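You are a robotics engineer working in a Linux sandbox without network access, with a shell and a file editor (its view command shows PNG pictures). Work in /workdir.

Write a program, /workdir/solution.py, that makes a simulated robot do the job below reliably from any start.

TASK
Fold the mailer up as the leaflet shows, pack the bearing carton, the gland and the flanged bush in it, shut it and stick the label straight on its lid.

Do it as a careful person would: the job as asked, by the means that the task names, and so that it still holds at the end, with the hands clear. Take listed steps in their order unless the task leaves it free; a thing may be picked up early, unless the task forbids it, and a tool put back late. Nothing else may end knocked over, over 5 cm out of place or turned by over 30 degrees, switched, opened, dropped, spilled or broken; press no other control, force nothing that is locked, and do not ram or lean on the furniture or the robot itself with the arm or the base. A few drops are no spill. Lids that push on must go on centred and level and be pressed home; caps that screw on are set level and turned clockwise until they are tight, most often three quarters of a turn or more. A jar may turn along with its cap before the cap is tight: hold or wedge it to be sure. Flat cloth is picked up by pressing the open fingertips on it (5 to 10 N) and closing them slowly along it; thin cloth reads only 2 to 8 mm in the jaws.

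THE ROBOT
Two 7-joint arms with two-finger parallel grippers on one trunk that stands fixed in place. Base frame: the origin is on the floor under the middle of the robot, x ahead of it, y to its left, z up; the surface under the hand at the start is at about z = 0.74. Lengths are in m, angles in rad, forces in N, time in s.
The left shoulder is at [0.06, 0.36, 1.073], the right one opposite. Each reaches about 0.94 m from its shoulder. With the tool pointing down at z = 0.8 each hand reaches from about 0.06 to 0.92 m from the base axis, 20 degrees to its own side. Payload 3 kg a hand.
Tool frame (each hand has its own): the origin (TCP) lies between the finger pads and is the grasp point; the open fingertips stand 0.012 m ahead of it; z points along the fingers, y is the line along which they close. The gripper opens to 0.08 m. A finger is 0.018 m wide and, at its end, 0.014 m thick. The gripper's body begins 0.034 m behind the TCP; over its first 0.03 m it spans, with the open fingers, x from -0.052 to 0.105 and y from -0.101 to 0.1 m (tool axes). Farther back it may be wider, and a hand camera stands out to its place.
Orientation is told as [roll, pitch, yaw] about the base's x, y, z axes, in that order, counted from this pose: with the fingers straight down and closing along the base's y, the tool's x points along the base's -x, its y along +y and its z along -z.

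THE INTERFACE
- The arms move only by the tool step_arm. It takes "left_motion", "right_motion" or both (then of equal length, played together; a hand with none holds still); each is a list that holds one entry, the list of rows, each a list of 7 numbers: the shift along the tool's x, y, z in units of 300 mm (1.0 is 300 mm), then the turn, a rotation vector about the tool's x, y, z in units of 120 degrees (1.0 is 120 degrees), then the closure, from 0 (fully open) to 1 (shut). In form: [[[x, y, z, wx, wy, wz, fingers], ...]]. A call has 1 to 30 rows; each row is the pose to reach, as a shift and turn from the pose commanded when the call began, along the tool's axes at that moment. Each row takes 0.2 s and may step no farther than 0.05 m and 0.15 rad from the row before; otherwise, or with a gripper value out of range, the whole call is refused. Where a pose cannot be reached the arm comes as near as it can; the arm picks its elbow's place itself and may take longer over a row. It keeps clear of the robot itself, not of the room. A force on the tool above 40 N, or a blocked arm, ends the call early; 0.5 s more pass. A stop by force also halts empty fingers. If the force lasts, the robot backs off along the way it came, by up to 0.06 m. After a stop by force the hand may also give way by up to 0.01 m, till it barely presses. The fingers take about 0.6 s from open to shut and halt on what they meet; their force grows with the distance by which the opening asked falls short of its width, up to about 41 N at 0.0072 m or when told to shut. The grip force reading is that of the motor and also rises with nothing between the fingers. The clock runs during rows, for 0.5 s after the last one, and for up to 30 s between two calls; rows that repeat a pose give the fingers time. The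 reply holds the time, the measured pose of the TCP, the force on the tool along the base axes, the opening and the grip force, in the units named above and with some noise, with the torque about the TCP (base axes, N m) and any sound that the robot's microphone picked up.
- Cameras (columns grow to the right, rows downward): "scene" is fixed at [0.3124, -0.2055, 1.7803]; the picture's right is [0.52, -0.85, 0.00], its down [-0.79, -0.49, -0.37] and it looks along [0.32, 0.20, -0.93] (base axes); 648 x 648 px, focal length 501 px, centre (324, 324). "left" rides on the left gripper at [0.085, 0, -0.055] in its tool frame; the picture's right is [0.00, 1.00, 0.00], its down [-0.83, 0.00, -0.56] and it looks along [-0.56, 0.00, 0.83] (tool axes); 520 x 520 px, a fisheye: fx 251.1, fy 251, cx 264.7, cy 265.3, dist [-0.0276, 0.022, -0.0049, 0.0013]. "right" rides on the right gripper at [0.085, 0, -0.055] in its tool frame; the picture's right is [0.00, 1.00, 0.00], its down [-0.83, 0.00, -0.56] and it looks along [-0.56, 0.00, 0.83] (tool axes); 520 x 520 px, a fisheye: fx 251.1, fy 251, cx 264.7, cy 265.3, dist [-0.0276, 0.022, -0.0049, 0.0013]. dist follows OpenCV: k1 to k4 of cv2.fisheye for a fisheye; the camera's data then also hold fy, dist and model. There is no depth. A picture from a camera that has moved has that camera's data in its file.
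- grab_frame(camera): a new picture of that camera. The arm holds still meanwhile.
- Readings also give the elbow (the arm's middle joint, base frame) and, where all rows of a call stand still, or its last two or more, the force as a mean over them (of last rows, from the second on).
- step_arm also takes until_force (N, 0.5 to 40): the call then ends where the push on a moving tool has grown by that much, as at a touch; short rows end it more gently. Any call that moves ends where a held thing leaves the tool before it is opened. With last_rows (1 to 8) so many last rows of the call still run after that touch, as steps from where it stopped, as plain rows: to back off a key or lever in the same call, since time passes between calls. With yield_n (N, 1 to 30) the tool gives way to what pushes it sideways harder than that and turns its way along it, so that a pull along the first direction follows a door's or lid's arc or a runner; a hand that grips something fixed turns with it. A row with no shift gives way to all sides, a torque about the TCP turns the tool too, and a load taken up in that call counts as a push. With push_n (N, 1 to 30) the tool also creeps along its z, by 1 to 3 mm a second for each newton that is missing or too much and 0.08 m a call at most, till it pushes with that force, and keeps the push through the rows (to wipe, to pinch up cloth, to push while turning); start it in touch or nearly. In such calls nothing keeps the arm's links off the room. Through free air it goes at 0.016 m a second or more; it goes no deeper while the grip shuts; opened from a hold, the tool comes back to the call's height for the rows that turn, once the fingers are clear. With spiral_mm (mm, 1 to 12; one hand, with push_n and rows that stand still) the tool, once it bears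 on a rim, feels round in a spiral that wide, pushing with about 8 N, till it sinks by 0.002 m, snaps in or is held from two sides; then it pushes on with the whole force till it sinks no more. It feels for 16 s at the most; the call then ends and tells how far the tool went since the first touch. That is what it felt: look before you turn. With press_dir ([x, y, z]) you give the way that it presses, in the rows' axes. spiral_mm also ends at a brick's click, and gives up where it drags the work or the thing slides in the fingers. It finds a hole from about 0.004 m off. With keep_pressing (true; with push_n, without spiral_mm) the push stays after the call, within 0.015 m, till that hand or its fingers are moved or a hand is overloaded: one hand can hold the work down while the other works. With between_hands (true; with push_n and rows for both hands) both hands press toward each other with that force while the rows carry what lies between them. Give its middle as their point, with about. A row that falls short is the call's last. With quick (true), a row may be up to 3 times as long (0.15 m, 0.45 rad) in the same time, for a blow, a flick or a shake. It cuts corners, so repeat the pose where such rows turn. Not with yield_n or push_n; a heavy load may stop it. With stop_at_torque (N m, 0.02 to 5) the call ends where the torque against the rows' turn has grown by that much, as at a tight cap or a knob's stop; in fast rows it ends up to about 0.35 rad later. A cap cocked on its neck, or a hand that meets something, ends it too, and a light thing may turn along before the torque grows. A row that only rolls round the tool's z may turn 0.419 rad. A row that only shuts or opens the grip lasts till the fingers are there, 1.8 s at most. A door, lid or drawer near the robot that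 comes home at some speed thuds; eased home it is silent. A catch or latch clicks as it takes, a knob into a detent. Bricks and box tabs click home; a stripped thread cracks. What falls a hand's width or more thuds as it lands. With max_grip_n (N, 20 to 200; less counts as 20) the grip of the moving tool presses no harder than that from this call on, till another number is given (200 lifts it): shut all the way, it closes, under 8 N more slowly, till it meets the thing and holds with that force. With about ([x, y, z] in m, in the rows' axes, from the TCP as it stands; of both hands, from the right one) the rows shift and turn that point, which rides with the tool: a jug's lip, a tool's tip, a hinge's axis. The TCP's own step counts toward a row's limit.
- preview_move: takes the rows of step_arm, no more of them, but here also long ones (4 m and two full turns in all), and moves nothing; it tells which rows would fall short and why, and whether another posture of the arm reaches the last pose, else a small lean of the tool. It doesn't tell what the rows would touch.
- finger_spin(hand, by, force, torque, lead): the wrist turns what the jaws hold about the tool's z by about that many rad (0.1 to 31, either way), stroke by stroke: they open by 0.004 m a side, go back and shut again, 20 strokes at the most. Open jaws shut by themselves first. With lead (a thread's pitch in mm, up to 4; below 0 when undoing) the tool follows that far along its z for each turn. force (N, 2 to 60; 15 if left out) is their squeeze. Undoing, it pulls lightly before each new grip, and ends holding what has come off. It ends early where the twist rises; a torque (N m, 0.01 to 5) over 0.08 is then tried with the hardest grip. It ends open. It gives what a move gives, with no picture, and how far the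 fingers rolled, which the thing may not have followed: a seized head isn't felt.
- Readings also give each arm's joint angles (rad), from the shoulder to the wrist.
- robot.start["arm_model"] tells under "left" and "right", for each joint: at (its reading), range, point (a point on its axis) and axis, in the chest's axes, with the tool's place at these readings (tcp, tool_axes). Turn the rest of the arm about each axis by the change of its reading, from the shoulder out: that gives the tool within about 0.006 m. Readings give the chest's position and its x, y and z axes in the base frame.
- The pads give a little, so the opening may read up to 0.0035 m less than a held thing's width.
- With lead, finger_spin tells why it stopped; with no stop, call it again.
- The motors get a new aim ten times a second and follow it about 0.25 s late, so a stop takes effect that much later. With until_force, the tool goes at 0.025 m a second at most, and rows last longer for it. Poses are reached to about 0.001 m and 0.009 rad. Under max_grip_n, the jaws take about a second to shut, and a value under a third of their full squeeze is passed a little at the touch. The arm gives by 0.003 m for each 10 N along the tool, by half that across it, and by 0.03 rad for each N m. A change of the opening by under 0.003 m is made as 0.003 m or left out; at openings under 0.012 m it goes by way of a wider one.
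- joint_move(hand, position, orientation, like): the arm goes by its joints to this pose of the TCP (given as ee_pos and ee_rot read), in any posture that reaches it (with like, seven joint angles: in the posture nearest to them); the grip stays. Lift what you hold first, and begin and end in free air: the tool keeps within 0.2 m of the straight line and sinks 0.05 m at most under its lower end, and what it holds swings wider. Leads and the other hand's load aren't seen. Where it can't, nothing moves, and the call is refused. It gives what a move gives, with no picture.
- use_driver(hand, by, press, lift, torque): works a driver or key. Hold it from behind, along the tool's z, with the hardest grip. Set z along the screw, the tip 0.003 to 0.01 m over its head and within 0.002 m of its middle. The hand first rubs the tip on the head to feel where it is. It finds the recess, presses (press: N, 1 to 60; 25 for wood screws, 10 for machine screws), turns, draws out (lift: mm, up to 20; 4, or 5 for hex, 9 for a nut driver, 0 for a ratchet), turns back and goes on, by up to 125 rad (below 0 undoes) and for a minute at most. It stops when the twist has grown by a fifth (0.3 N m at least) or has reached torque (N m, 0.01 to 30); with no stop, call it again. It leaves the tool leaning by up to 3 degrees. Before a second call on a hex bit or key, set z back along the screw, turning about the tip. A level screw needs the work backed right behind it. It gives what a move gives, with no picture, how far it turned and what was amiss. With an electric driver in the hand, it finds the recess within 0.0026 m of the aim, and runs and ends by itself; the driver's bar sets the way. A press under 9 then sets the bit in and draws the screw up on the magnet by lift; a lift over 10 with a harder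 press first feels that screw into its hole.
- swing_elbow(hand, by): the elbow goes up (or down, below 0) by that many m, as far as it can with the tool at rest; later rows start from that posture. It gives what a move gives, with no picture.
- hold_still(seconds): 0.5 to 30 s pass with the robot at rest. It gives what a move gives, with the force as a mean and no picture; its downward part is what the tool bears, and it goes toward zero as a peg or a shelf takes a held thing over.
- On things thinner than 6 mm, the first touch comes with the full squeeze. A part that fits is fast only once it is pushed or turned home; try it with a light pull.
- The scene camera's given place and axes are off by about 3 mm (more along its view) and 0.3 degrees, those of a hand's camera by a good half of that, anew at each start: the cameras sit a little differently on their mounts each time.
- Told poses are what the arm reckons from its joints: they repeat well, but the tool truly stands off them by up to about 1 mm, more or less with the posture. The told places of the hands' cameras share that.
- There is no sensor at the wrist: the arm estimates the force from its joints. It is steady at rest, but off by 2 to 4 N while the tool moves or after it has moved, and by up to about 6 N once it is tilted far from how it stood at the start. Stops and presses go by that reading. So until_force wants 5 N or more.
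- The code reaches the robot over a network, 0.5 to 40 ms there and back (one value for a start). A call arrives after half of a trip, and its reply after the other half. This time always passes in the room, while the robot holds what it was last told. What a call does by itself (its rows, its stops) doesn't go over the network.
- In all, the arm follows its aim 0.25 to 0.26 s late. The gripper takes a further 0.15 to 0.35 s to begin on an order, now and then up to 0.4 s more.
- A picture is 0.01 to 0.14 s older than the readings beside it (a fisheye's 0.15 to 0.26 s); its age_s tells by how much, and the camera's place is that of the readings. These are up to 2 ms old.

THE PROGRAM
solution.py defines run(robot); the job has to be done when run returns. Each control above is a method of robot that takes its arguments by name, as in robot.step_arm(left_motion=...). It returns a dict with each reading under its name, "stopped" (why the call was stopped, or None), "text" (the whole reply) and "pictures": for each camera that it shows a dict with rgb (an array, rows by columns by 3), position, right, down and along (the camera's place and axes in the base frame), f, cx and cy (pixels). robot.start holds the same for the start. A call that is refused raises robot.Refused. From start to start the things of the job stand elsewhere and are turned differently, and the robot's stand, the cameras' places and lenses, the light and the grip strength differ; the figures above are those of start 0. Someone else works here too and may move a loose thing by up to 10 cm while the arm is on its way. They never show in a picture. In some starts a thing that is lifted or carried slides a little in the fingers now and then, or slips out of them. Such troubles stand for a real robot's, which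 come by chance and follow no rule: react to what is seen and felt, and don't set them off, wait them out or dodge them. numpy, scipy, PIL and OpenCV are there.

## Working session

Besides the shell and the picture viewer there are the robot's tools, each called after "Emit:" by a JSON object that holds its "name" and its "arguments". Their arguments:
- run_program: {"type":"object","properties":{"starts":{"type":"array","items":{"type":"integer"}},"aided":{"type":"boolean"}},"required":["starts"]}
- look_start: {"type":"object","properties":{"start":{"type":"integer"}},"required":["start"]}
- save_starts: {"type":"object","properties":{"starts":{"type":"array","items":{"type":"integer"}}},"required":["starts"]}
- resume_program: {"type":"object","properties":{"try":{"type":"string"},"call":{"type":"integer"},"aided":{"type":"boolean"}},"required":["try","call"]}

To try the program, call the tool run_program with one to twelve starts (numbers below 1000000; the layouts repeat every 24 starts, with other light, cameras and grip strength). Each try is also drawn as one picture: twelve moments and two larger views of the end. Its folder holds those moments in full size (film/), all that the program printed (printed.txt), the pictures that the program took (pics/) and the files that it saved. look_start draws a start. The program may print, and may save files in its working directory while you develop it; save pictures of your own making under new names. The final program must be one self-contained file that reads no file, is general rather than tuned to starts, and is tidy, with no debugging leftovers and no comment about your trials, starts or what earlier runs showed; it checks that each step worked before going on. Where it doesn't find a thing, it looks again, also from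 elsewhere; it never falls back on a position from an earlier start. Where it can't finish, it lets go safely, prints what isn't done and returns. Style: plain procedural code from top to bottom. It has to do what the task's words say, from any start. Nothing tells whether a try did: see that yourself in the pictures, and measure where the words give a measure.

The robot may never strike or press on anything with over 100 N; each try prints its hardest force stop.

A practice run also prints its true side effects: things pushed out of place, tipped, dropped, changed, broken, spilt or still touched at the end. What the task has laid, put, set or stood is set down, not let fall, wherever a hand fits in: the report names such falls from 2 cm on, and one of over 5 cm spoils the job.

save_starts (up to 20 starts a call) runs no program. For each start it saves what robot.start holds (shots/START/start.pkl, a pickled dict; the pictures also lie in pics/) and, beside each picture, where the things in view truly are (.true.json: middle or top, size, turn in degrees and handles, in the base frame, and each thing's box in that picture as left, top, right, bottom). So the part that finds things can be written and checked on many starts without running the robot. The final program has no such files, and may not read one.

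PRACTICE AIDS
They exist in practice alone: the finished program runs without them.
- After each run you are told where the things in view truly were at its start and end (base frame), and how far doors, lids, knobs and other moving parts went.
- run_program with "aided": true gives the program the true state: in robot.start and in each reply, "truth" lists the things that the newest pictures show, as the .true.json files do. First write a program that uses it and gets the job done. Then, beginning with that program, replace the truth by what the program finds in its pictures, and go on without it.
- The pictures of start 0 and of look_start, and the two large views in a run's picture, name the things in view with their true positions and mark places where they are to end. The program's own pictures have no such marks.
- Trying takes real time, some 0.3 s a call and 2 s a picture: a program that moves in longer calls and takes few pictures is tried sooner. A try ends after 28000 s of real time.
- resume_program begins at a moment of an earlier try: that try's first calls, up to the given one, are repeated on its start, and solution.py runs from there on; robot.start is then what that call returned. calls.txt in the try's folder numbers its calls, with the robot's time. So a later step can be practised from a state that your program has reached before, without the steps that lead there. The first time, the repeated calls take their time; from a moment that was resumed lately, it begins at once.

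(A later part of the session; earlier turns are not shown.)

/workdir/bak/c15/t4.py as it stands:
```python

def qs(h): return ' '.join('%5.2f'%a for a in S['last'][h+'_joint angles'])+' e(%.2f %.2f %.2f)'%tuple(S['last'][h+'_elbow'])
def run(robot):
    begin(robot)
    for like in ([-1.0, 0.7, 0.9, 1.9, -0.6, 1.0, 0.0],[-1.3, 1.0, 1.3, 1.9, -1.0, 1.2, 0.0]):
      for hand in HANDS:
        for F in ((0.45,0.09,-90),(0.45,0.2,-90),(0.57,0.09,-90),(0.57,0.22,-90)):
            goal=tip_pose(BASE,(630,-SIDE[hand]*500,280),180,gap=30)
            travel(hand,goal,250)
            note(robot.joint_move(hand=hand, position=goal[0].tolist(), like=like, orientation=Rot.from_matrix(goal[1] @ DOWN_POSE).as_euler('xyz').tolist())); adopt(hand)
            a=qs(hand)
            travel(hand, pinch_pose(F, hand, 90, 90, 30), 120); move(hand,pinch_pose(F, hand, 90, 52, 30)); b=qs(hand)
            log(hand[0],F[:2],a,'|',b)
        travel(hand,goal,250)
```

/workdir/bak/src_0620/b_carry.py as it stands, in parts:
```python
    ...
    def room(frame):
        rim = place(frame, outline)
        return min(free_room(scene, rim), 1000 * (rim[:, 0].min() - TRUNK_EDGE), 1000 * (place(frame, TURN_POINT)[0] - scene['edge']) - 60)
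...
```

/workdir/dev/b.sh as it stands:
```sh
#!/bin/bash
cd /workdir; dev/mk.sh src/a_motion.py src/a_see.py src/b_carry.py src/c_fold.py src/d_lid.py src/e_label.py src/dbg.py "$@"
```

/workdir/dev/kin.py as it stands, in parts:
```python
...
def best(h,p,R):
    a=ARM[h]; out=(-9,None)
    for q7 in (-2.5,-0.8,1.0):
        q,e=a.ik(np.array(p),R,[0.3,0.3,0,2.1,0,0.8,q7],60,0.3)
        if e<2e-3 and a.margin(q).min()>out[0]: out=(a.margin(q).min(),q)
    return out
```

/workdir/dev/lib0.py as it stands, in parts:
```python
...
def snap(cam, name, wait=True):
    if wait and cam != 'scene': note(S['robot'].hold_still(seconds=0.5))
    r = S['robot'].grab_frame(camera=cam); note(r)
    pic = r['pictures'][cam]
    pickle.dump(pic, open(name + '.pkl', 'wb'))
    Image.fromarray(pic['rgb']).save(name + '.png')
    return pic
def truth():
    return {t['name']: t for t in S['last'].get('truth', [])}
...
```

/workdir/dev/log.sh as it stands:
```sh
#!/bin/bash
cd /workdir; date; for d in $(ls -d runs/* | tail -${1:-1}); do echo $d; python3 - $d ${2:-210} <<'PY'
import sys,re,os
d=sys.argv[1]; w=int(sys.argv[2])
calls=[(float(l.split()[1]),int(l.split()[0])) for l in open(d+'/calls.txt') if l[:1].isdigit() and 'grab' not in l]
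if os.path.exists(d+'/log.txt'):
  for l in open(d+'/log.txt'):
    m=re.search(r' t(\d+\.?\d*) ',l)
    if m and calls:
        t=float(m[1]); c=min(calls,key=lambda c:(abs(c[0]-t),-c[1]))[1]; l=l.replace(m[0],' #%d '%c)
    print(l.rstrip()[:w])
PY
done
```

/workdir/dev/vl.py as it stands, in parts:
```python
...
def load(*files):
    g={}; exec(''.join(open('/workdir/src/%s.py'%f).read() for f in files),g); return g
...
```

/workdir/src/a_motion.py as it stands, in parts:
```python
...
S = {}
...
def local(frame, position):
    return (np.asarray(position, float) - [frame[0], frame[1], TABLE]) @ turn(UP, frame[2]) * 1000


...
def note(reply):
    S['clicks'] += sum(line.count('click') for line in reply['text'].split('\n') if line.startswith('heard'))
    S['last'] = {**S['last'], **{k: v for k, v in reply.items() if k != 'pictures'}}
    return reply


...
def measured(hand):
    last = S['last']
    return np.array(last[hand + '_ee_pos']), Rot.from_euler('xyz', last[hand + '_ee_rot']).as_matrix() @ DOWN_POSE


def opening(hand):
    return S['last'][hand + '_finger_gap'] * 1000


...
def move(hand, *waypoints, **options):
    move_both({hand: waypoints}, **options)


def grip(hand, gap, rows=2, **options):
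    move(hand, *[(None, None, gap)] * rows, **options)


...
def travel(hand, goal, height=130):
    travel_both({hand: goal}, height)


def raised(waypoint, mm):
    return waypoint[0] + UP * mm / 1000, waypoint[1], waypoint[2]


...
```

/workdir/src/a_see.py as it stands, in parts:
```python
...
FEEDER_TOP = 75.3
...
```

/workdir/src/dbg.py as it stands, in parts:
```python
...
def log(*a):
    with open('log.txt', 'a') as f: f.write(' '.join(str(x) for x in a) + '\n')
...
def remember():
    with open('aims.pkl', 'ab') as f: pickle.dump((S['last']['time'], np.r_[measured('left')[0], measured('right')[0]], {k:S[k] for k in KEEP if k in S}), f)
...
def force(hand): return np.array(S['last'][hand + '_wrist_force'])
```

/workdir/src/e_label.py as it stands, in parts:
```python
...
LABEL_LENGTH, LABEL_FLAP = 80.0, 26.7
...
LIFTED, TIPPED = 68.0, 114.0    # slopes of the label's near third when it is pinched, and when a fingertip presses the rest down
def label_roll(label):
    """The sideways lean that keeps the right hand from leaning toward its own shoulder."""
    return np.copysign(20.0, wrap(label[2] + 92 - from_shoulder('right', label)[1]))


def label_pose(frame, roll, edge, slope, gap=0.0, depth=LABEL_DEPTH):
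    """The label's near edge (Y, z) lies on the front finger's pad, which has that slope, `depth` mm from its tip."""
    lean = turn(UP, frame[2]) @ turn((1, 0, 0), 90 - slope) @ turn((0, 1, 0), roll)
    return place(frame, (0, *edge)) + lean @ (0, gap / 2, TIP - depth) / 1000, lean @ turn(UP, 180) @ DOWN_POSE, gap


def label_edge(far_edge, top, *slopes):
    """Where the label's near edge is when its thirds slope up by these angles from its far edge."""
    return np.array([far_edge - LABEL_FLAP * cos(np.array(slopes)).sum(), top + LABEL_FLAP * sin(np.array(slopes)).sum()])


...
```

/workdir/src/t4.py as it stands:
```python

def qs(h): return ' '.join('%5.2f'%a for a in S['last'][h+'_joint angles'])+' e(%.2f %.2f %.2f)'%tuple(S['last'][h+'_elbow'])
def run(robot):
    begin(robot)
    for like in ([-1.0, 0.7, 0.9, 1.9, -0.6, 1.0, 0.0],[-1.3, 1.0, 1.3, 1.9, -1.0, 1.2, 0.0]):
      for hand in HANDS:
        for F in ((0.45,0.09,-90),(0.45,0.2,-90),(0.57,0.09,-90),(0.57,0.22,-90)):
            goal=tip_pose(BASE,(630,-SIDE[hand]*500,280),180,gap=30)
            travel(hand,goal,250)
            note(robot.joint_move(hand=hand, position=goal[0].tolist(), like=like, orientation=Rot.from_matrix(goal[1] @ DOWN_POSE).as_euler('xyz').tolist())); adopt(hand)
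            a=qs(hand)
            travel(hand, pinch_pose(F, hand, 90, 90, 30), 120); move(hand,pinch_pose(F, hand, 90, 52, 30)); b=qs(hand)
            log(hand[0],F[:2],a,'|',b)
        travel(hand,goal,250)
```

View /tmp/a.png

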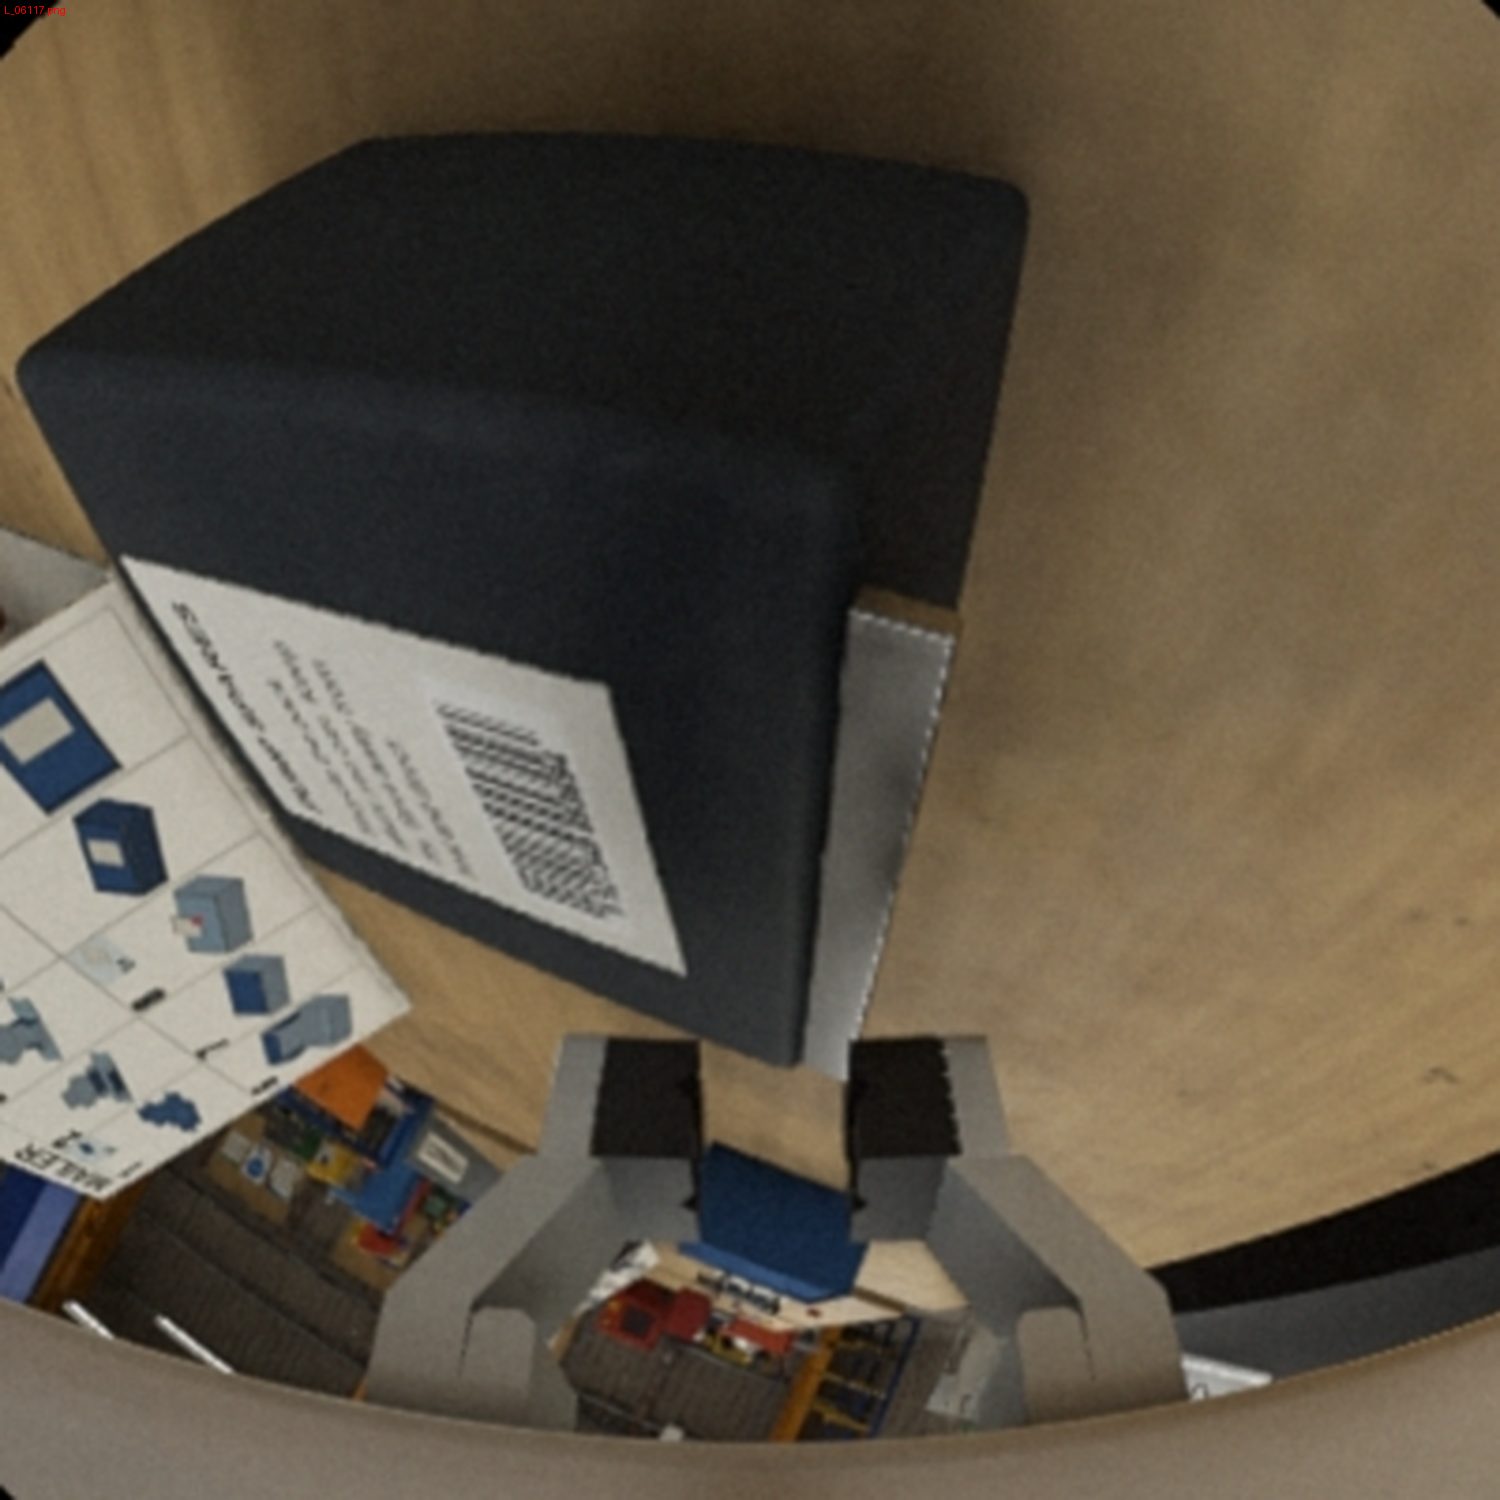

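```bash
cd /workdir && cat > src/t3.py <<'E'
def stand_clear(): pass
def lb(tag,F=None):
    F=F or S['frame']; snap('right','L_%05d'%(10*S['last']['time'])); t=truth().get('label')
    log(tag,'t%.1f'%S['last']['time'],'R',np.round(local(F,measured('right')[0]),1),np.round(force('right')),'g%.1f'%opening('right'),t and (np.round(local(F,t['centre']),1).tolist(),t['tilt'],t['foot_top_z'])); remember()
def FIRST():
    lb('now',S['label'])
def recall():
    f=open('/workdir/runs/127_start95/aims.pkl','rb')
    while True:
        try: t,p,a=pickle.load(f)
        except EOFError: break
        if t<=S['last']['time']+0.1: best=a
    best.pop('aim'); S.update(best); S['room']=np.load('/workdir/runs/127_start95/room.npy').astype(np.float32)
E
cat src/t3.py > src/t4.py; cat >> src/t4.py <<'E'
def FIRST():
    label=S['label']; hand='right'; roll = label_roll(label); log(roll)
    def lifting(slope, gap=76, depth=15, clear=0):
        return label_pose(label, roll, label_edge(LABEL_LENGTH / 2 - clear, FEEDER_TOP, slope, 0, 0), LIFTED, gap, depth)
    travel(hand, raised(lifting(0, clear=14), 30), 170)
    move(hand, lifting(0, depth=24, clear=10), lifting(0, depth=24, clear=3), step=8); lb('under',label)
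    for s in (0,10,20,40,55,LIFTED):
        move(hand, lifting(s), step=4); lb('s%d'%s,label)
    move(hand, *[lifting(LIFTED, gap) for gap in range(72, 15, -4)]); lb('near', label)
E
dev/b.sh src/t4.py; sed -i 's/1500/W/g' dev/mon.py; sed -i '1i W=1400' dev/mon.py; cat dev/mon.py
```

```text
W=1400
import sys,glob
from PIL import Image,ImageDraw
fs=sorted(glob.glob(sys.argv[1])); box=tuple(map(int,sys.argv[2].split(','))) if len(sys.argv)>2 else (0,0,520,520); n=int(sys.argv[3]) if len(sys.argv)>3 else 4
w=W//n; h=w*(box[3]-box[1])//(box[2]-box[0])
W=Image.new('RGB',(w*n,h*((len(fs)+n-1)//n)))
for i,f in enumerate(fs):
    im=Image.open(f).crop(box).resize((w,h),Image.LANCZOS); ImageDraw.Draw(im).text((4,4),f.split('/')[-1],fill=(255,0,0)); W.paste(im,((i%n)*w,(i//n)*h))
W.save('/tmp/a.png')
```

Emit:
{"name": "resume_program", "arguments": {"try": "127_start95", "call": 341, "aided": true}}

```text
start 95: the program ran to its end; ended at 624 s after 25 calls; force stops 0; side effects: sp label is still touched; picture: runs/132_start95/film.png
truly, at the start (base frame, m): mailer middle [0.43, -0.171, 0.741], turned -68.0 degrees; bearing carton middle [0.467, 0.119, 0.748], turned 156.0 degrees; mailer inside top [0.433, -0.17, 0.743], turned -68.0 degrees; gland middle [0.359, 0.158, 0.748], turned -62.0 degrees; flanged bush middle [0.305, 0.226, 0.749], turned -11.0 degrees; label middle [0.496, -0.522, 0.815], turned -87.0 degrees; mailer left lid wing middle [0.555, 0.001, 0.741], turned to 0.0 degrees (shut 90.0, open 0.0); mailer left back ear middle [0.467, -0.025, 0.741], turned to 0.0 degrees (shut 90.0, open 0.0); mailer right back ear middle [0.559, -0.249, 0.741], turned to 0.0 degrees (shut 90.0, open 0.0); mailer right inner wall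 middle [0.507, -0.358, 0.741], turned to 0.0 degrees (shut 90.0, open 0.0); mailer right wall top middle [0.493, -0.326, 0.741], turned to 0.0 degrees (shut 90.0, open 0.0); label feeder middle [0.539, -0.52, 0.777], turned -87.0 degrees; mailer right lid wing middle [0.64, -0.204, 0.741], turned to 0.0 degrees (shut 90.0, open 0.0); mailer right outer wall middle [0.48, -0.292, 0.741], turned to -0.0 degrees (shut 90.0, open 0.0); mailer tuck flap middle [0.677, -0.069, 0.741], turned to -0.0 degrees (shut 90.0, open 0.0); mailer lid middle [0.597, -0.102, 0.741], turned to -0.0 degrees (shut 90.0, open 0.0)
truly, at the end (base frame, m): mailer middle [0.477, 0.094, 0.741], turned -92.0 degrees; bearing carton middle [0.473, 0.093, 0.751], turned 178.0 degrees; mailer inside top [0.481, 0.094, 0.743], turned -92.0 degrees; gland middle [0.452, 0.145, 0.751], turned -92.0 degrees; flanged bush middle [0.452, 0.043, 0.752], turned 22.0 degrees; label middle [0.506, -0.521, 0.828], turned -87.0 degrees; label feeder middle [0.539, -0.52, 0.777], turned -87.0 degrees; mailer left wall top middle [0.48, 0.189, 0.807], turned to 88.5 degrees (shut 90.0, open 0.0); mailer left outer wall middle [0.48, 0.193, 0.774], turned to 89.6 degrees (shut 90.0, open 0.0); mailer left front ear middle [0.447, 0.19, 0.773], turned to 89.5 degrees (shut 90.0, open 0.0); mailer left inner wall middle [0.48, 0.186, 0.775], turned to 90.8 degrees (shut 90.0, open 0.0); mailer left lid wing middle [0.481, 0.181, 0.78], turned to 90.7 degrees (shut 90.0, open 0.0); mailer left back ear middle [0.512, 0.188, 0.772], turned to 89.5 degrees (shut 90.0, open 0.0); mailer lid middle [0.478, 0.094, 0.804], turned to 91.2 degrees (shut 90.0, open 0.0); mailer front wall middle [0.418, 0.096, 0.774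], turned to 89.2 degrees (shut 90.0, open 0.0); mailer tuck flap middle [0.421, 0.096, 0.773], turned to 88.4 degrees (shut 90.0, open 0.0)
truly, parts that move: mailer left lid wing turns from 90 (shut) to 0 (open) degrees: 0 at the start, 0 to 172 on the way, 90.7 at the end; mailer left back ear turns from 90 (shut) to 0 (open) degrees: 0 at the start, 0 to 172 on the way, 89.5 at the end; mailer right back ear turns from 90 (shut) to 0 (open) degrees: 0 at the start, 0 to 172 on the way, 89.5 at the end; mailer right inner wall turns from 90 (shut) to 0 (open) degrees: 0 at the start, 0 to 107.3 on the way, 90.4 at the end; mailer right wall top turns from 90 (shut) to 0 (open) degrees: 0 at the start, 0 to 89.2 on the way, 89 at the end; mailer right lid wing turns from 90 (shut) to 0 (open) degrees: 0 at the start, 0 to 172 on the way, 103.2 at the end; mailer right outer wall turns from 90 (shut) to 0 (open) degrees: -0 at the start, -0 to 90.4 on the way, 89.6 at the end; mailer tuck flap turns from 90 (shut) to 0 (open) degrees: -0 at the start, -0 to 112 on the way, 88.4 at the end
The mailer is folded, packed, shut and labelled.
```

```bash
cd /workdir && dev/log.sh 1 170; python3 dev/mon.py "$(ls -d runs/* | tail -1)/L_*.png" 160,160,440,420 4
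```

```text
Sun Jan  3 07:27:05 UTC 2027
runs/132_start95
20.0
under #344 R [-3.5 -3.6 79.3] [0. 0. 1.] g76.0 ([0.6, 0.1, 75.0], 0, [0.815, 0.816])
s0 #347 R [ 0.1 -3.5 86.9] [-1.  0. -0.] g76.3 ([0.6, 0.1, 76.0], 0, [0.815, 0.817])
s10 #350 R [ 0.1 -3.2 91.6] [ 0. -0. -1.] g76.0 ([0.7, 1.1, 78.0], 0, [0.815, 0.821])
s20 #353 R [ 0.  -2.2 95.5] [ 2.  0. -0.] g76.0 ([0.7, 1.1, 80.0], 0, [0.815, 0.825])
s40 #356 R [ -0.3   2.9 104.3] [-0.  1. -0.] g76.0 ([0.8, 4.1, 84.0], 0, [0.815, 0.834])
s55 #359 R [ -0.3   8.  109.3] [ 0. -0.  0.] g76.0 ([-0.1, 6.2, 87.0], 0, [0.815, 0.838])
s68 #362 R [ -0.3  13.1 111.8] [0. 0. 0.] g76.0 ([0.1, 10.2, 88.0], 0, [0.815, 0.841])
near #365 R [ -0.3 -14.6 100.7] [1. 0. 0.] g16.2 ([0.1, 10.2, 88.0], 0, [0.815, 0.841])
== STAGE done, 0 left #365 M(-0.3 -0.5 -0.2)
```

View /tmp/a.png

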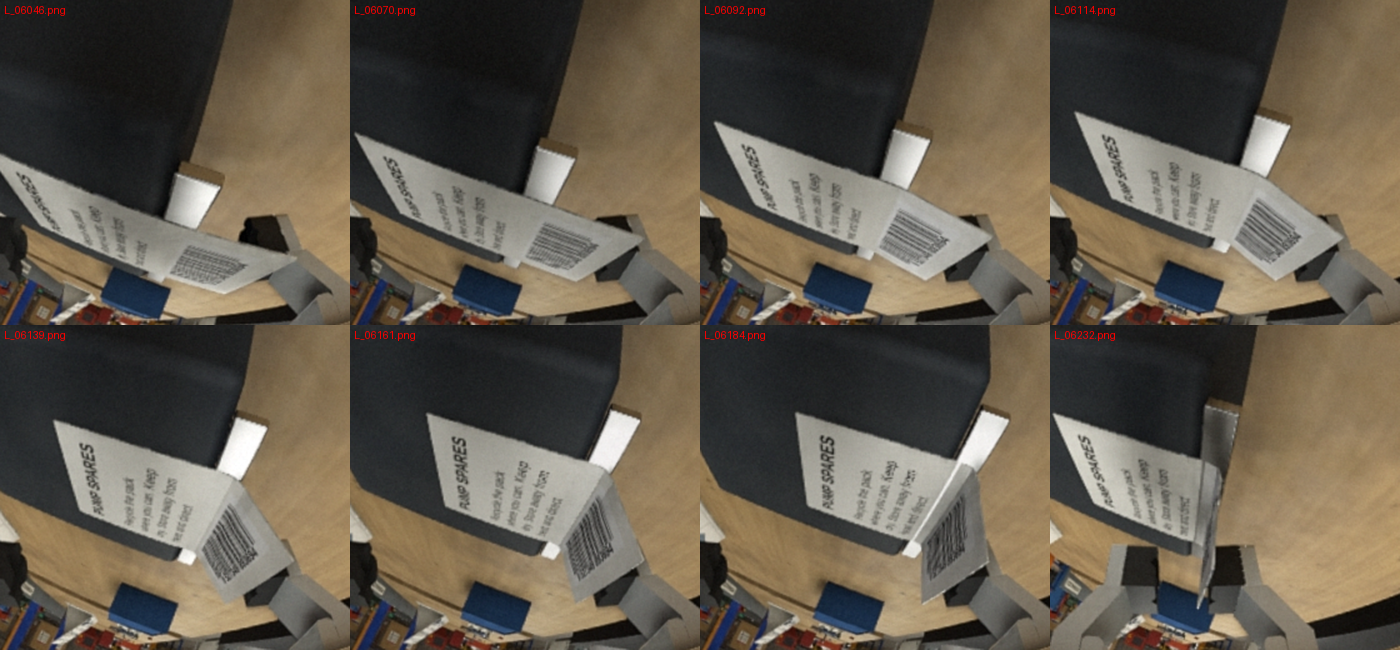

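```bash
cd /workdir && dev/b.sh src/t3.py
```

```text
(no output)
```

Emit:
{"name": "resume_program", "arguments": {"try": "127_start95", "call": 345, "aided": true}}

```text
start 95: the program ran to its end; ended at 609 s after 2 calls; force stops 0; side effects: sp label is still touched; picture: runs/133_start95/film.png
truly, at the start (base frame, m): mailer middle [0.43, -0.171, 0.741], turned -68.0 degrees; bearing carton middle [0.467, 0.119, 0.748], turned 156.0 degrees; mailer inside top [0.433, -0.17, 0.743], turned -68.0 degrees; gland middle [0.359, 0.158, 0.748], turned -62.0 degrees; flanged bush middle [0.305, 0.226, 0.749], turned -11.0 degrees; label middle [0.496, -0.522, 0.815], turned -87.0 degrees; mailer left lid wing middle [0.555, 0.001, 0.741], turned to 0.0 degrees (shut 90.0, open 0.0); mailer left back ear middle [0.467, -0.025, 0.741], turned to 0.0 degrees (shut 90.0, open 0.0); mailer right back ear middle [0.559, -0.249, 0.741], turned to 0.0 degrees (shut 90.0, open 0.0); mailer right inner wall middle [0.507, -0.358, 0.741], turned to 0.0 degrees (shut 90.0, open 0.0); mailer right wall top middle [0.493, -0.326, 0.741], turned to 0.0 degrees (shut 90.0, open 0.0); label feeder middle [0.539, -0.52, 0.777], turned -87.0 degrees; mailer right lid wing middle [0.64, -0.204, 0.741], turned to 0.0 degrees (shut 90.0, open 0.0); mailer right outer wall middle [0.48, -0.292, 0.741], turned to -0.0 degrees (shut 90.0, open 0.0); mailer tuck flap middle [0.677, -0.069, 0.741], turned to -0.0 degrees (shut 90.0, open 0.0); mailer lid middle [0.597, -0.102, 0.741], turned to -0.0 degrees (shut 90.0, open 0.0)
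truly, at the end (base frame, m): mailer middle [0.477, 0.094, 0.741], turned -92.0 degrees; label middle [0.506, -0.521, 0.828], turned -87.0 degrees; label feeder middle [0.539, -0.52, 0.777], turned -87.0 degrees; mailer left wall top middle [0.48, 0.189, 0.807], turned to 88.5 degrees (shut 90.0, open 0.0); mailer left outer wall middle [0.48, 0.193, 0.774], turned to 89.6 degrees (shut 90.0, open 0.0); mailer left inner wall middle [0.48, 0.186, 0.775], turned to 90.8 degrees (shut 90.0, open 0.0); mailer left lid wing middle [0.481, 0.181, 0.78], turned to 90.7 degrees (shut 90.0, open 0.0); mailer lid middle [0.478, 0.094, 0.804], turned to 91.2 degrees (shut 90.0, open 0.0); mailer front wall middle [0.418, 0.096, 0.774], turned to 89.2 degrees (shut 90.0, open 0.0); mailer tuck flap middle [0.421, 0.096, 0.773], turned to 88.4 degrees (shut 90.0, open 0.0); mailer back wall middle [0.536, 0.093, 0.774], turned to 91.1 degrees (shut 90.0, open 0.0)
truly, parts that move: mailer left lid wing turns from 90 (shut) to 0 (open) degrees: 0 at the start, 0 to 90.7 on the way, 90.7 at the end; mailer left back ear turns from 90 (shut) to 0 (open) degrees: 0 at the start, 0 to 0 on the way, 0 at the end; mailer right back ear turns from 90 (shut) to 0 (open) degrees: 0 at the start, 0 to 0 on the way, 0 at the end; mailer right inner wall turns from 90 (shut) to 0 (open) degrees: 0 at the start, 0 to 0 on the way, 0 at the end; mailer right wall top turns from 90 (shut) to 0 (open) degrees: 0 at the start, 0 to 0 on the way, 0 at the end; mailer right lid wing turns from 90 (shut) to 0 (open) degrees: 0 at the start, 0 to 0 on the way, 0 at the end; mailer right outer wall turns from 90 (shut) to 0 (open) degrees: -0 at the start, -0 to -0 on the way, -0 at the end; mailer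 tuck flap turns from 90 (shut) to 0 (open) degrees: -0 at the start, -0 to 88.4 on the way, 88.4 at the end
The mailer is folded, packed, shut and labelled.
```

```bash
cd /workdir && dev/log.sh 1 170
```

```text
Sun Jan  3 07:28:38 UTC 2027
runs/133_start95
now #346 R [ -1.5  13.6 111.5] [ 0.  0. -0.] g76.0 ([0.1, 10.2, 88.0], 0, [0.815, 0.842])
== STAGE done, 0 left #346 M(-0.5 -0.2 -0.0)
```

```bash
cd /workdir && cat src/t3.py > src/t4.py; cat >> src/t4.py <<'E'
def FIRST():
    label=S['label']; hand='right'; roll = label_roll(label)
    def lifting(slope, gap=76, depth=15, clear=0):
        return label_pose(label, roll, label_edge(LABEL_LENGTH / 2 - clear, FEEDER_TOP, slope, 0, 0), LIFTED, gap, depth)
    S['aim'][hand]=lifting(LIFTED)
    for k in range(2):
        move(hand, *[lifting(LIFTED, gap) for gap in np.repeat(np.linspace(76, 16, 19), 3)]); lb('slow shut', label)
        move(hand, *[lifting(LIFTED, gap) for gap in np.repeat(np.linspace(16, 76, 19), 3)]); lb('slow open', label)
    for a,b in ((76,72),(72,64),(64,52),(52,36),(36,16)):
        move(hand, *[(*lifting(LIFTED, gap)[:2],a) for gap in range(a-4, b-1, -4)]); lb('away %d'%((a-b)/2), label)
        grip(hand,b); lb('back',label)
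E
dev/b.sh src/t4.py
```

```text
(no output)
```

Emit:
{"name": "resume_program", "arguments": {"try": "127_start95", "call": 345, "aided": true}}

```text
start 95: the program ran to its end; ended at 687 s after 46 calls; force stops 0; side effects: sp label is still touched; picture: runs/134_start95/film.png
truly, at the start (base frame, m): mailer middle [0.43, -0.171, 0.741], turned -68.0 degrees; bearing carton middle [0.467, 0.119, 0.748], turned 156.0 degrees; mailer inside top [0.433, -0.17, 0.743], turned -68.0 degrees; gland middle [0.359, 0.158, 0.748], turned -62.0 degrees; flanged bush middle [0.305, 0.226, 0.749], turned -11.0 degrees; label middle [0.496, -0.522, 0.815], turned -87.0 degrees; mailer left lid wing middle [0.555, 0.001, 0.741], turned to 0.0 degrees (shut 90.0, open 0.0); mailer left back ear middle [0.467, -0.025, 0.741], turned to 0.0 degrees (shut 90.0, open 0.0); mailer right back ear middle [0.559, -0.249, 0.741], turned to 0.0 degrees (shut 90.0, open 0.0); mailer right inner wall middle [0.507, -0.358, 0.741], turned to 0.0 degrees (shut 90.0, open 0.0); mailer right wall top middle [0.493, -0.326, 0.741], turned to 0.0 degrees (shut 90.0, open 0.0); label feeder middle [0.539, -0.52, 0.777], turned -87.0 degrees; mailer right lid wing middle [0.64, -0.204, 0.741], turned to 0.0 degrees (shut 90.0, open 0.0); mailer right outer wall middle [0.48, -0.292, 0.741], turned to -0.0 degrees (shut 90.0, open 0.0); mailer tuck flap middle [0.677, -0.069, 0.741], turned to -0.0 degrees (shut 90.0, open 0.0); mailer lid middle [0.597, -0.102, 0.741], turned to -0.0 degrees (shut 90.0, open 0.0)
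truly, at the end (base frame, m): mailer middle [0.477, 0.094, 0.741], turned -92.0 degrees; label middle [0.504, -0.521, 0.83], turned -87.0 degrees; label feeder middle [0.539, -0.52, 0.777], turned -87.0 degrees; mailer left wall top middle [0.48, 0.189, 0.807], turned to 88.5 degrees (shut 90.0, open 0.0); mailer left outer wall middle [0.48, 0.193, 0.774], turned to 89.6 degrees (shut 90.0, open 0.0); mailer left inner wall middle [0.48, 0.186, 0.775], turned to 90.8 degrees (shut 90.0, open 0.0); mailer left lid wing middle [0.481, 0.181, 0.78], turned to 90.7 degrees (shut 90.0, open 0.0); mailer lid middle [0.478, 0.094, 0.804], turned to 91.2 degrees (shut 90.0, open 0.0); mailer front wall middle [0.418, 0.096, 0.774], turned to 89.2 degrees (shut 90.0, open 0.0); mailer tuck flap middle [0.421, 0.096, 0.773], turned to 88.4 degrees (shut 90.0, open 0.0); mailer back wall middle [0.536, 0.093, 0.774], turned to 91.1 degrees (shut 90.0, open 0.0)
truly, parts that move: mailer left lid wing turns from 90 (shut) to 0 (open) degrees: 0 at the start, 0 to 90.7 on the way, 90.7 at the end; mailer left back ear turns from 90 (shut) to 0 (open) degrees: 0 at the start, 0 to 0 on the way, 0 at the end; mailer right back ear turns from 90 (shut) to 0 (open) degrees: 0 at the start, 0 to 0 on the way, 0 at the end; mailer right inner wall turns from 90 (shut) to 0 (open) degrees: 0 at the start, 0 to 0 on the way, 0 at the end; mailer right wall top turns from 90 (shut) to 0 (open) degrees: 0 at the start, 0 to 0 on the way, 0 at the end; mailer right lid wing turns from 90 (shut) to 0 (open) degrees: 0 at the start, 0 to 0 on the way, 0 at the end; mailer right outer wall turns from 90 (shut) to 0 (open) degrees: -0 at the start, -0 to -0 on the way, -0 at the end; mailer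 tuck flap turns from 90 (shut) to 0 (open) degrees: -0 at the start, -0 to 88.4 on the way, 88.4 at the end
The mailer is folded, packed, shut and labelled.
```

```bash
cd /workdir && dev/log.sh 1 170;  python3 dev/mon.py "$(ls -d runs/* | tail -1)/L_*.png" 200,220,420,420 7
```

```text
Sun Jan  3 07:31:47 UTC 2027
runs/134_start95
slow shut #348 R [ -1.1 -14.  100.7] [ 1.  0. -0.] g15.8 ([-0.1, 7.2, 92.0], 32, [0.815, 0.85])
slow open #352 R [ -1.8  13.7 112. ] [ 1. -0.  0.] g76.0 ([-0.1, 7.2, 92.0], 32, [0.815, 0.849])
slow shut #356 R [ -1.3 -13.9 101. ] [ 0. -0.  1.] g16.2 ([-0.1, 7.2, 92.0], 32, [0.815, 0.85])
slow open #360 R [ -1.5  14.  111.5] [ 0. -0.  0.] g76.0 ([-0.1, 7.2, 92.0], 32, [0.815, 0.849])
away 2 #363 R [ -1.2  12.  111.3] [ 0. -1.  0.] g76.0 ([-0.1, 6.2, 92.0], 30, [0.815, 0.848])
back #366 R [ -1.2  12.  111.3] [ 0. -1.  0.] g72.0 ([-0.1, 7.2, 92.0], 31, [0.815, 0.85])
away 4 #369 R [ -1.6   8.5 110. ] [ 0. -0.  0.] g72.0 ([-0.1, 6.2, 91.0], 28, [0.815, 0.847])
back #372 R [ -1.6   8.5 110. ] [ 0. -1.  0.] g64.1 ([-0.1, 7.2, 92.0], 32, [0.815, 0.85])
away 6 #375 R [ -1.4   3.2 107.8] [ 1.  1. -1.] g64.1 ([-0.2, 5.2, 90.0], 27, [0.815, 0.845])
back #378 R [ -1.4   3.2 107.7] [ 1.  0. -0.] g52.2 ([-0.1, 7.2, 92.0], 32, [0.815, 0.85])
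away 8 #381 R [ -1.   -4.2 104.5] [1. 1. 1.] g52.2 ([0.8, 5.1, 89.0], 25, [0.815, 0.843])
back #384 R [ -1.   -4.3 104.5] [1. 1. 1.] g36.0 ([-0.1, 7.2, 92.0], 31, [0.815, 0.85])
away 10 #387 R [ -1.3 -14.  100.6] [0. 1. 1.] g36.0 ([0.8, 4.1, 88.0], 21, [0.815, 0.841])
back #390 R [ -1.3 -14.1 100.6] [1. 1. 1.] g16.2 ([-0.0, 8.2, 90.0], 10, [0.815, 0.845])
== STAGE done, 0 left #390 M(-0.5 -0.2 -0.0)
```

View /tmp/a.png

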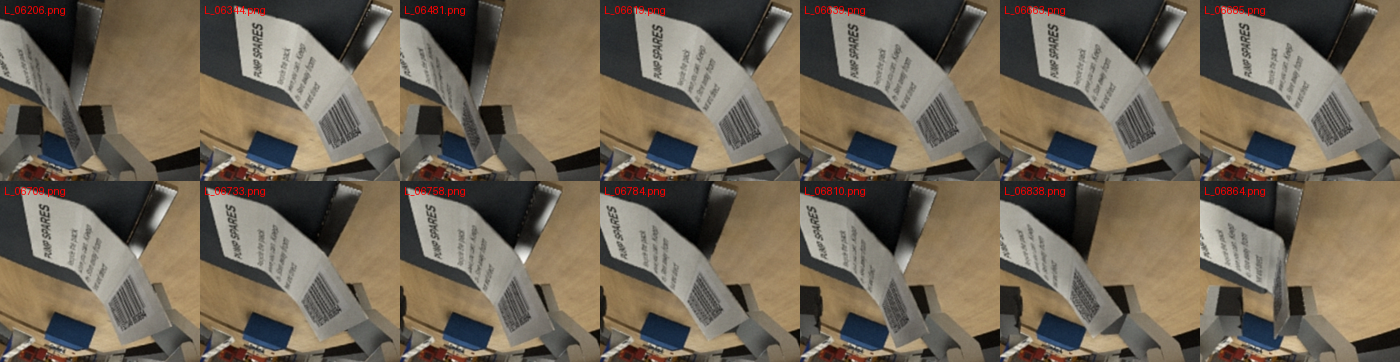

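```bash
cd /workdir && cat src/t3.py > src/t4.py; cat >> src/t4.py <<'E'
def FIRST():
    label=S['label']; hand='right'; roll = label_roll(label)
    def lifting(slope, gap=76, depth=15, clear=0, pad=LIFTED):
        return label_pose(label, roll, label_edge(LABEL_LENGTH / 2 - clear, FEEDER_TOP, slope, 0, 0), pad, gap, depth)
    travel(hand, raised(lifting(0, clear=14), 30), 170)
    move(hand, lifting(0, depth=21, clear=10), lifting(0, depth=21, clear=3), step=8)
    move(hand, lifting(0,depth=12), lifting(20,depth=12), lifting(35,depth=12), step=4)
    for k in range(4):
        move(hand, *[lifting(35, gap,12) for gap in range(72, 15, -4)]); move(hand, *[lifting(35, gap,12) for gap in range(20, 77, 4)])
    move(hand, *[lifting(35, gap,12) for gap in range(72, 15, -4)]); lb('ramps', label)
    for s,d,p in ((45,13,72),(55,15,76),(62,17,80),(68,19,82),(75,20,82),(82,20,82),(90,20,90)):
        move(hand, lifting(s,16,d,0,p),step=2,swing=4); note(S['robot'].hold_still(seconds=12)); lb('s%d'%s,label)
E
dev/b.sh src/t4.py
```

```text
(no output)
```

Emit:
{"name": "resume_program", "arguments": {"try": "127_start95", "call": 341, "aided": true}}

```text
start 95: the program ran to its end; ended at 744 s after 42 calls; force stops 0; side effects: none; picture: runs/135_start95/film.png
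truly, at the start (base frame, m): mailer middle [0.43, -0.171, 0.741], turned -68.0 degrees; bearing carton middle [0.467, 0.119, 0.748], turned 156.0 degrees; mailer inside top [0.433, -0.17, 0.743], turned -68.0 degrees; gland middle [0.359, 0.158, 0.748], turned -62.0 degrees; flanged bush middle [0.305, 0.226, 0.749], turned -11.0 degrees; label middle [0.496, -0.522, 0.815], turned -87.0 degrees; mailer left lid wing middle [0.555, 0.001, 0.741], turned to 0.0 degrees (shut 90.0, open 0.0); mailer left back ear middle [0.467, -0.025, 0.741], turned to 0.0 degrees (shut 90.0, open 0.0); mailer right back ear middle [0.559, -0.249, 0.741], turned to 0.0 degrees (shut 90.0, open 0.0); mailer right inner wall middle [0.507, -0.358, 0.741], turned to 0.0 degrees (shut 90.0, open 0.0); mailer right wall top middle [0.493, -0.326, 0.741], turned to 0.0 degrees (shut 90.0, open 0.0); label feeder middle [0.539, -0.52, 0.777], turned -87.0 degrees; mailer right lid wing middle [0.64, -0.204, 0.741], turned to 0.0 degrees (shut 90.0, open 0.0); mailer right outer wall middle [0.48, -0.292, 0.741], turned to -0.0 degrees (shut 90.0, open 0.0); mailer tuck flap middle [0.677, -0.069, 0.741], turned to -0.0 degrees (shut 90.0, open 0.0); mailer lid middle [0.597, -0.102, 0.741], turned to -0.0 degrees (shut 90.0, open 0.0)
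truly, at the end (base frame, m): mailer middle [0.477, 0.094, 0.741], turned -92.0 degrees; label middle [0.51, -0.521, 0.815], turned -87.0 degrees; label feeder middle [0.539, -0.52, 0.777], turned -87.0 degrees; mailer left wall top middle [0.48, 0.189, 0.807], turned to 88.5 degrees (shut 90.0, open 0.0); mailer left outer wall middle [0.48, 0.193, 0.774], turned to 89.6 degrees (shut 90.0, open 0.0); mailer left inner wall middle [0.48, 0.186, 0.775], turned to 90.8 degrees (shut 90.0, open 0.0); mailer left lid wing middle [0.481, 0.181, 0.78], turned to 90.7 degrees (shut 90.0, open 0.0); mailer lid middle [0.478, 0.094, 0.804], turned to 91.2 degrees (shut 90.0, open 0.0); mailer front wall middle [0.418, 0.096, 0.774], turned to 89.2 degrees (shut 90.0, open 0.0); mailer tuck flap middle [0.421, 0.096, 0.773], turned to 88.4 degrees (shut 90.0, open 0.0); mailer back wall middle [0.536, 0.093, 0.774], turned to 91.1 degrees (shut 90.0, open 0.0)
truly, parts that move: mailer left lid wing turns from 90 (shut) to 0 (open) degrees: 0 at the start, 0 to 90.7 on the way, 90.7 at the end; mailer left back ear turns from 90 (shut) to 0 (open) degrees: 0 at the start, 0 to 0 on the way, 0 at the end; mailer right back ear turns from 90 (shut) to 0 (open) degrees: 0 at the start, 0 to 0 on the way, 0 at the end; mailer right inner wall turns from 90 (shut) to 0 (open) degrees: 0 at the start, 0 to 0 on the way, 0 at the end; mailer right wall top turns from 90 (shut) to 0 (open) degrees: 0 at the start, 0 to 0 on the way, 0 at the end; mailer right lid wing turns from 90 (shut) to 0 (open) degrees: 0 at the start, 0 to 0 on the way, 0 at the end; mailer right outer wall turns from 90 (shut) to 0 (open) degrees: -0 at the start, -0 to -0 on the way, -0 at the end; mailer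 tuck flap turns from 90 (shut) to 0 (open) degrees: -0 at the start, -0 to 88.4 on the way, 88.4 at the end
The mailer is folded, packed, shut and labelled.
```

```bash
cd /workdir && dev/log.sh 1 170;  python3 dev/mon.py "$(ls -d runs/* | tail -1)/L_*.png" 180,260,340,420 8
```

```text
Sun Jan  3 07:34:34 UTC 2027
runs/135_start95
ramps #354 R [  0.8 -27.   93.6] [ 2. -0.  0.] g15.5 ([0.3, 14.2, 75.0], 0, [0.815, 0.815])
s45 #358 R [  0.3 -24.4  95.8] [0. 1. 1.] g15.5 ([0.3, 14.2, 75.0], 0, [0.815, 0.815])
s55 #362 R [ -0.4 -20.2  95.9] [-1.  0.  1.] g15.5 ([0.3, 14.2, 75.0], 0, [0.815, 0.815])
s62 #366 R [ -0.8 -16.8  95.7] [0. 1. 0.] g15.5 ([0.3, 14.2, 75.0], 0, [0.815, 0.815])
s68 #370 R [ -2.3 -14.1  94.5] [0. 1. 1.] g15.5 ([0.3, 14.2, 75.0], 0, [0.815, 0.815])
s75 #374 R [ -2.4 -11.1  94.4] [0. 1. 0.] g15.5 ([0.3, 14.2, 75.0], 0, [0.815, 0.815])
s82 #378 R [-2.2 -8.3 95.4] [-0.  0.  1.] g15.5 ([0.3, 14.2, 75.0], 0, [0.815, 0.815])
s90 #382 R [-2.3 -4.8 94.7] [ 0. -1.  0.] g15.5 ([0.3, 14.2, 75.0], 0, [0.815, 0.815])
== STAGE done, 0 left #382 M(-0.5 -0.2 -0.0)
```

View /tmp/a.png

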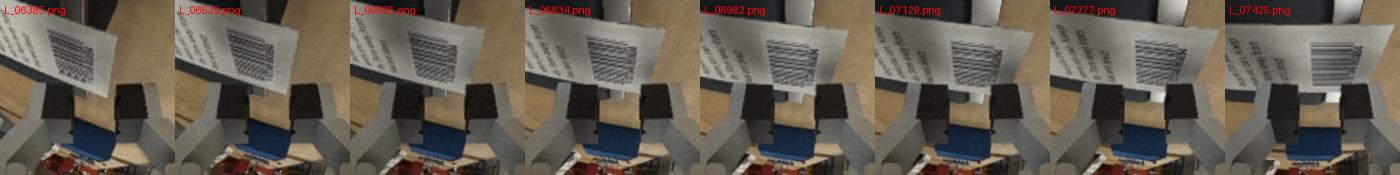

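```bash
cd /workdir && cat src/t3.py > src/t4.py; cat >> src/t4.py <<'E'
def FIRST():
    label=S['label']; hand='right'; roll = label_roll(label)
    def lifting(slope, gap=76, depth=15, clear=0, pad=LIFTED):
        return label_pose(label, roll, label_edge(LABEL_LENGTH / 2 - clear, FEEDER_TOP, slope, 0, 0), pad, gap, depth)
    def bad():
        t=truth()['label']; return t['tilt']>3 or t['foot_top_z'][1]<0.82
    travel(hand, raised(lifting(0, clear=14), 30), 170)
    move(hand, lifting(0, depth=24, clear=10), lifting(0, depth=24, clear=3), step=8, max_grip_n=20)
    move(hand, lifting(0), lifting(20), step=4)
    move(hand, lifting(40,depth=13), lifting(55,depth=11), step=5)
    for s,d in ((62,9),(68,9),(75,9),(55,9),(62,15),(68,15),(75,15),(48,12)):
        move(hand, lifting(s,76,d), step=2)
        for k in range(3):
            move(hand, *[lifting(s, gap,d) for gap in range(72, 15, -4)]); move(hand, *[lifting(s, gap,d) for gap in range(20, 77, 4)])
        lb('ramps %d %d'%(s,d), label)
        if bad(): return
        move(hand,(*lifting(s,64,d)[:2],76),step=2); grip(hand,64); move(hand,lifting(s,76,d),step=2); lb('jump',label)
        if bad(): return
E
dev/b.sh src/t4.py
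```

```text
(no output)
```

Emit:
{"name": "resume_program", "arguments": {"try": "127_start95", "call": 341, "aided": true}}

```text
start 95: the program ran to its end; ended at 660 s after 27 calls; force stops 0; side effects: sp label is still touched; picture: runs/136_start95/film.png
truly, at the start (base frame, m): mailer middle [0.43, -0.171, 0.741], turned -68.0 degrees; bearing carton middle [0.467, 0.119, 0.748], turned 156.0 degrees; mailer inside top [0.433, -0.17, 0.743], turned -68.0 degrees; gland middle [0.359, 0.158, 0.748], turned -62.0 degrees; flanged bush middle [0.305, 0.226, 0.749], turned -11.0 degrees; label middle [0.496, -0.522, 0.815], turned -87.0 degrees; mailer left lid wing middle [0.555, 0.001, 0.741], turned to 0.0 degrees (shut 90.0, open 0.0); mailer left back ear middle [0.467, -0.025, 0.741], turned to 0.0 degrees (shut 90.0, open 0.0); mailer right back ear middle [0.559, -0.249, 0.741], turned to 0.0 degrees (shut 90.0, open 0.0); mailer right inner wall middle [0.507, -0.358, 0.741], turned to 0.0 degrees (shut 90.0, open 0.0); mailer right wall top middle [0.493, -0.326, 0.741], turned to 0.0 degrees (shut 90.0, open 0.0); label feeder middle [0.539, -0.52, 0.777], turned -87.0 degrees; mailer right lid wing middle [0.64, -0.204, 0.741], turned to 0.0 degrees (shut 90.0, open 0.0); mailer right outer wall middle [0.48, -0.292, 0.741], turned to -0.0 degrees (shut 90.0, open 0.0); mailer tuck flap middle [0.677, -0.069, 0.741], turned to -0.0 degrees (shut 90.0, open 0.0); mailer lid middle [0.597, -0.102, 0.741], turned to -0.0 degrees (shut 90.0, open 0.0)
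truly, at the end (base frame, m): mailer middle [0.477, 0.094, 0.741], turned -92.0 degrees; label middle [0.503, -0.521, 0.833], turned -87.0 degrees; label feeder middle [0.539, -0.52, 0.777], turned -87.0 degrees; mailer left wall top middle [0.48, 0.189, 0.807], turned to 88.5 degrees (shut 90.0, open 0.0); mailer left outer wall middle [0.48, 0.193, 0.774], turned to 89.6 degrees (shut 90.0, open 0.0); mailer left inner wall middle [0.48, 0.186, 0.775], turned to 90.8 degrees (shut 90.0, open 0.0); mailer left lid wing middle [0.481, 0.181, 0.78], turned to 90.7 degrees (shut 90.0, open 0.0); mailer lid middle [0.478, 0.094, 0.804], turned to 91.2 degrees (shut 90.0, open 0.0); mailer front wall middle [0.418, 0.096, 0.774], turned to 89.2 degrees (shut 90.0, open 0.0); mailer tuck flap middle [0.421, 0.096, 0.773], turned to 88.4 degrees (shut 90.0, open 0.0); mailer back wall middle [0.536, 0.093, 0.774], turned to 91.1 degrees (shut 90.0, open 0.0)
truly, parts that move: mailer left lid wing turns from 90 (shut) to 0 (open) degrees: 0 at the start, 0 to 90.7 on the way, 90.7 at the end; mailer left back ear turns from 90 (shut) to 0 (open) degrees: 0 at the start, 0 to 0 on the way, 0 at the end; mailer right back ear turns from 90 (shut) to 0 (open) degrees: 0 at the start, 0 to 0 on the way, 0 at the end; mailer right inner wall turns from 90 (shut) to 0 (open) degrees: 0 at the start, 0 to 0 on the way, 0 at the end; mailer right wall top turns from 90 (shut) to 0 (open) degrees: 0 at the start, 0 to 0 on the way, 0 at the end; mailer right lid wing turns from 90 (shut) to 0 (open) degrees: 0 at the start, 0 to 0 on the way, 0 at the end; mailer right outer wall turns from 90 (shut) to 0 (open) degrees: -0 at the start, -0 to -0 on the way, -0 at the end; mailer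 tuck flap turns from 90 (shut) to 0 (open) degrees: -0 at the start, -0 to 88.4 on the way, 88.4 at the end
The mailer is folded, packed, shut and labelled.
```

```bash
cd /workdir && dev/log.sh 1 170
```

```text
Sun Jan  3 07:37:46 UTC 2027
runs/136_start95
ramps 62 9 #353 R [  1.2   8.3 115.6] [ 0. -1.  1.] g76.3 ([-0.1, 7.2, 87.0], 0, [0.815, 0.84])
jump #358 R [  1.7   8.2 115.8] [-0. -0.  1.] g76.3 ([-0.1, 7.2, 87.0], 0, [0.815, 0.839])
ramps 68 9 #367 R [  1.5  10.9 117.4] [1. 1. 1.] g76.0 ([-0.1, 7.2, 93.0], 32, [0.815, 0.85])
== STAGE done, 0 left #367 M(-0.5 -0.2 -0.0)
```

```bash
cd /workdir && sed -i 's/for s,d in ((62,9).*/for s,d in ((56,11),(60,11),(52,11),(47,12),(42,12),(36,12)):/' src/t4.py; dev/b.sh src/t4.py
```

```text
(no output)
```

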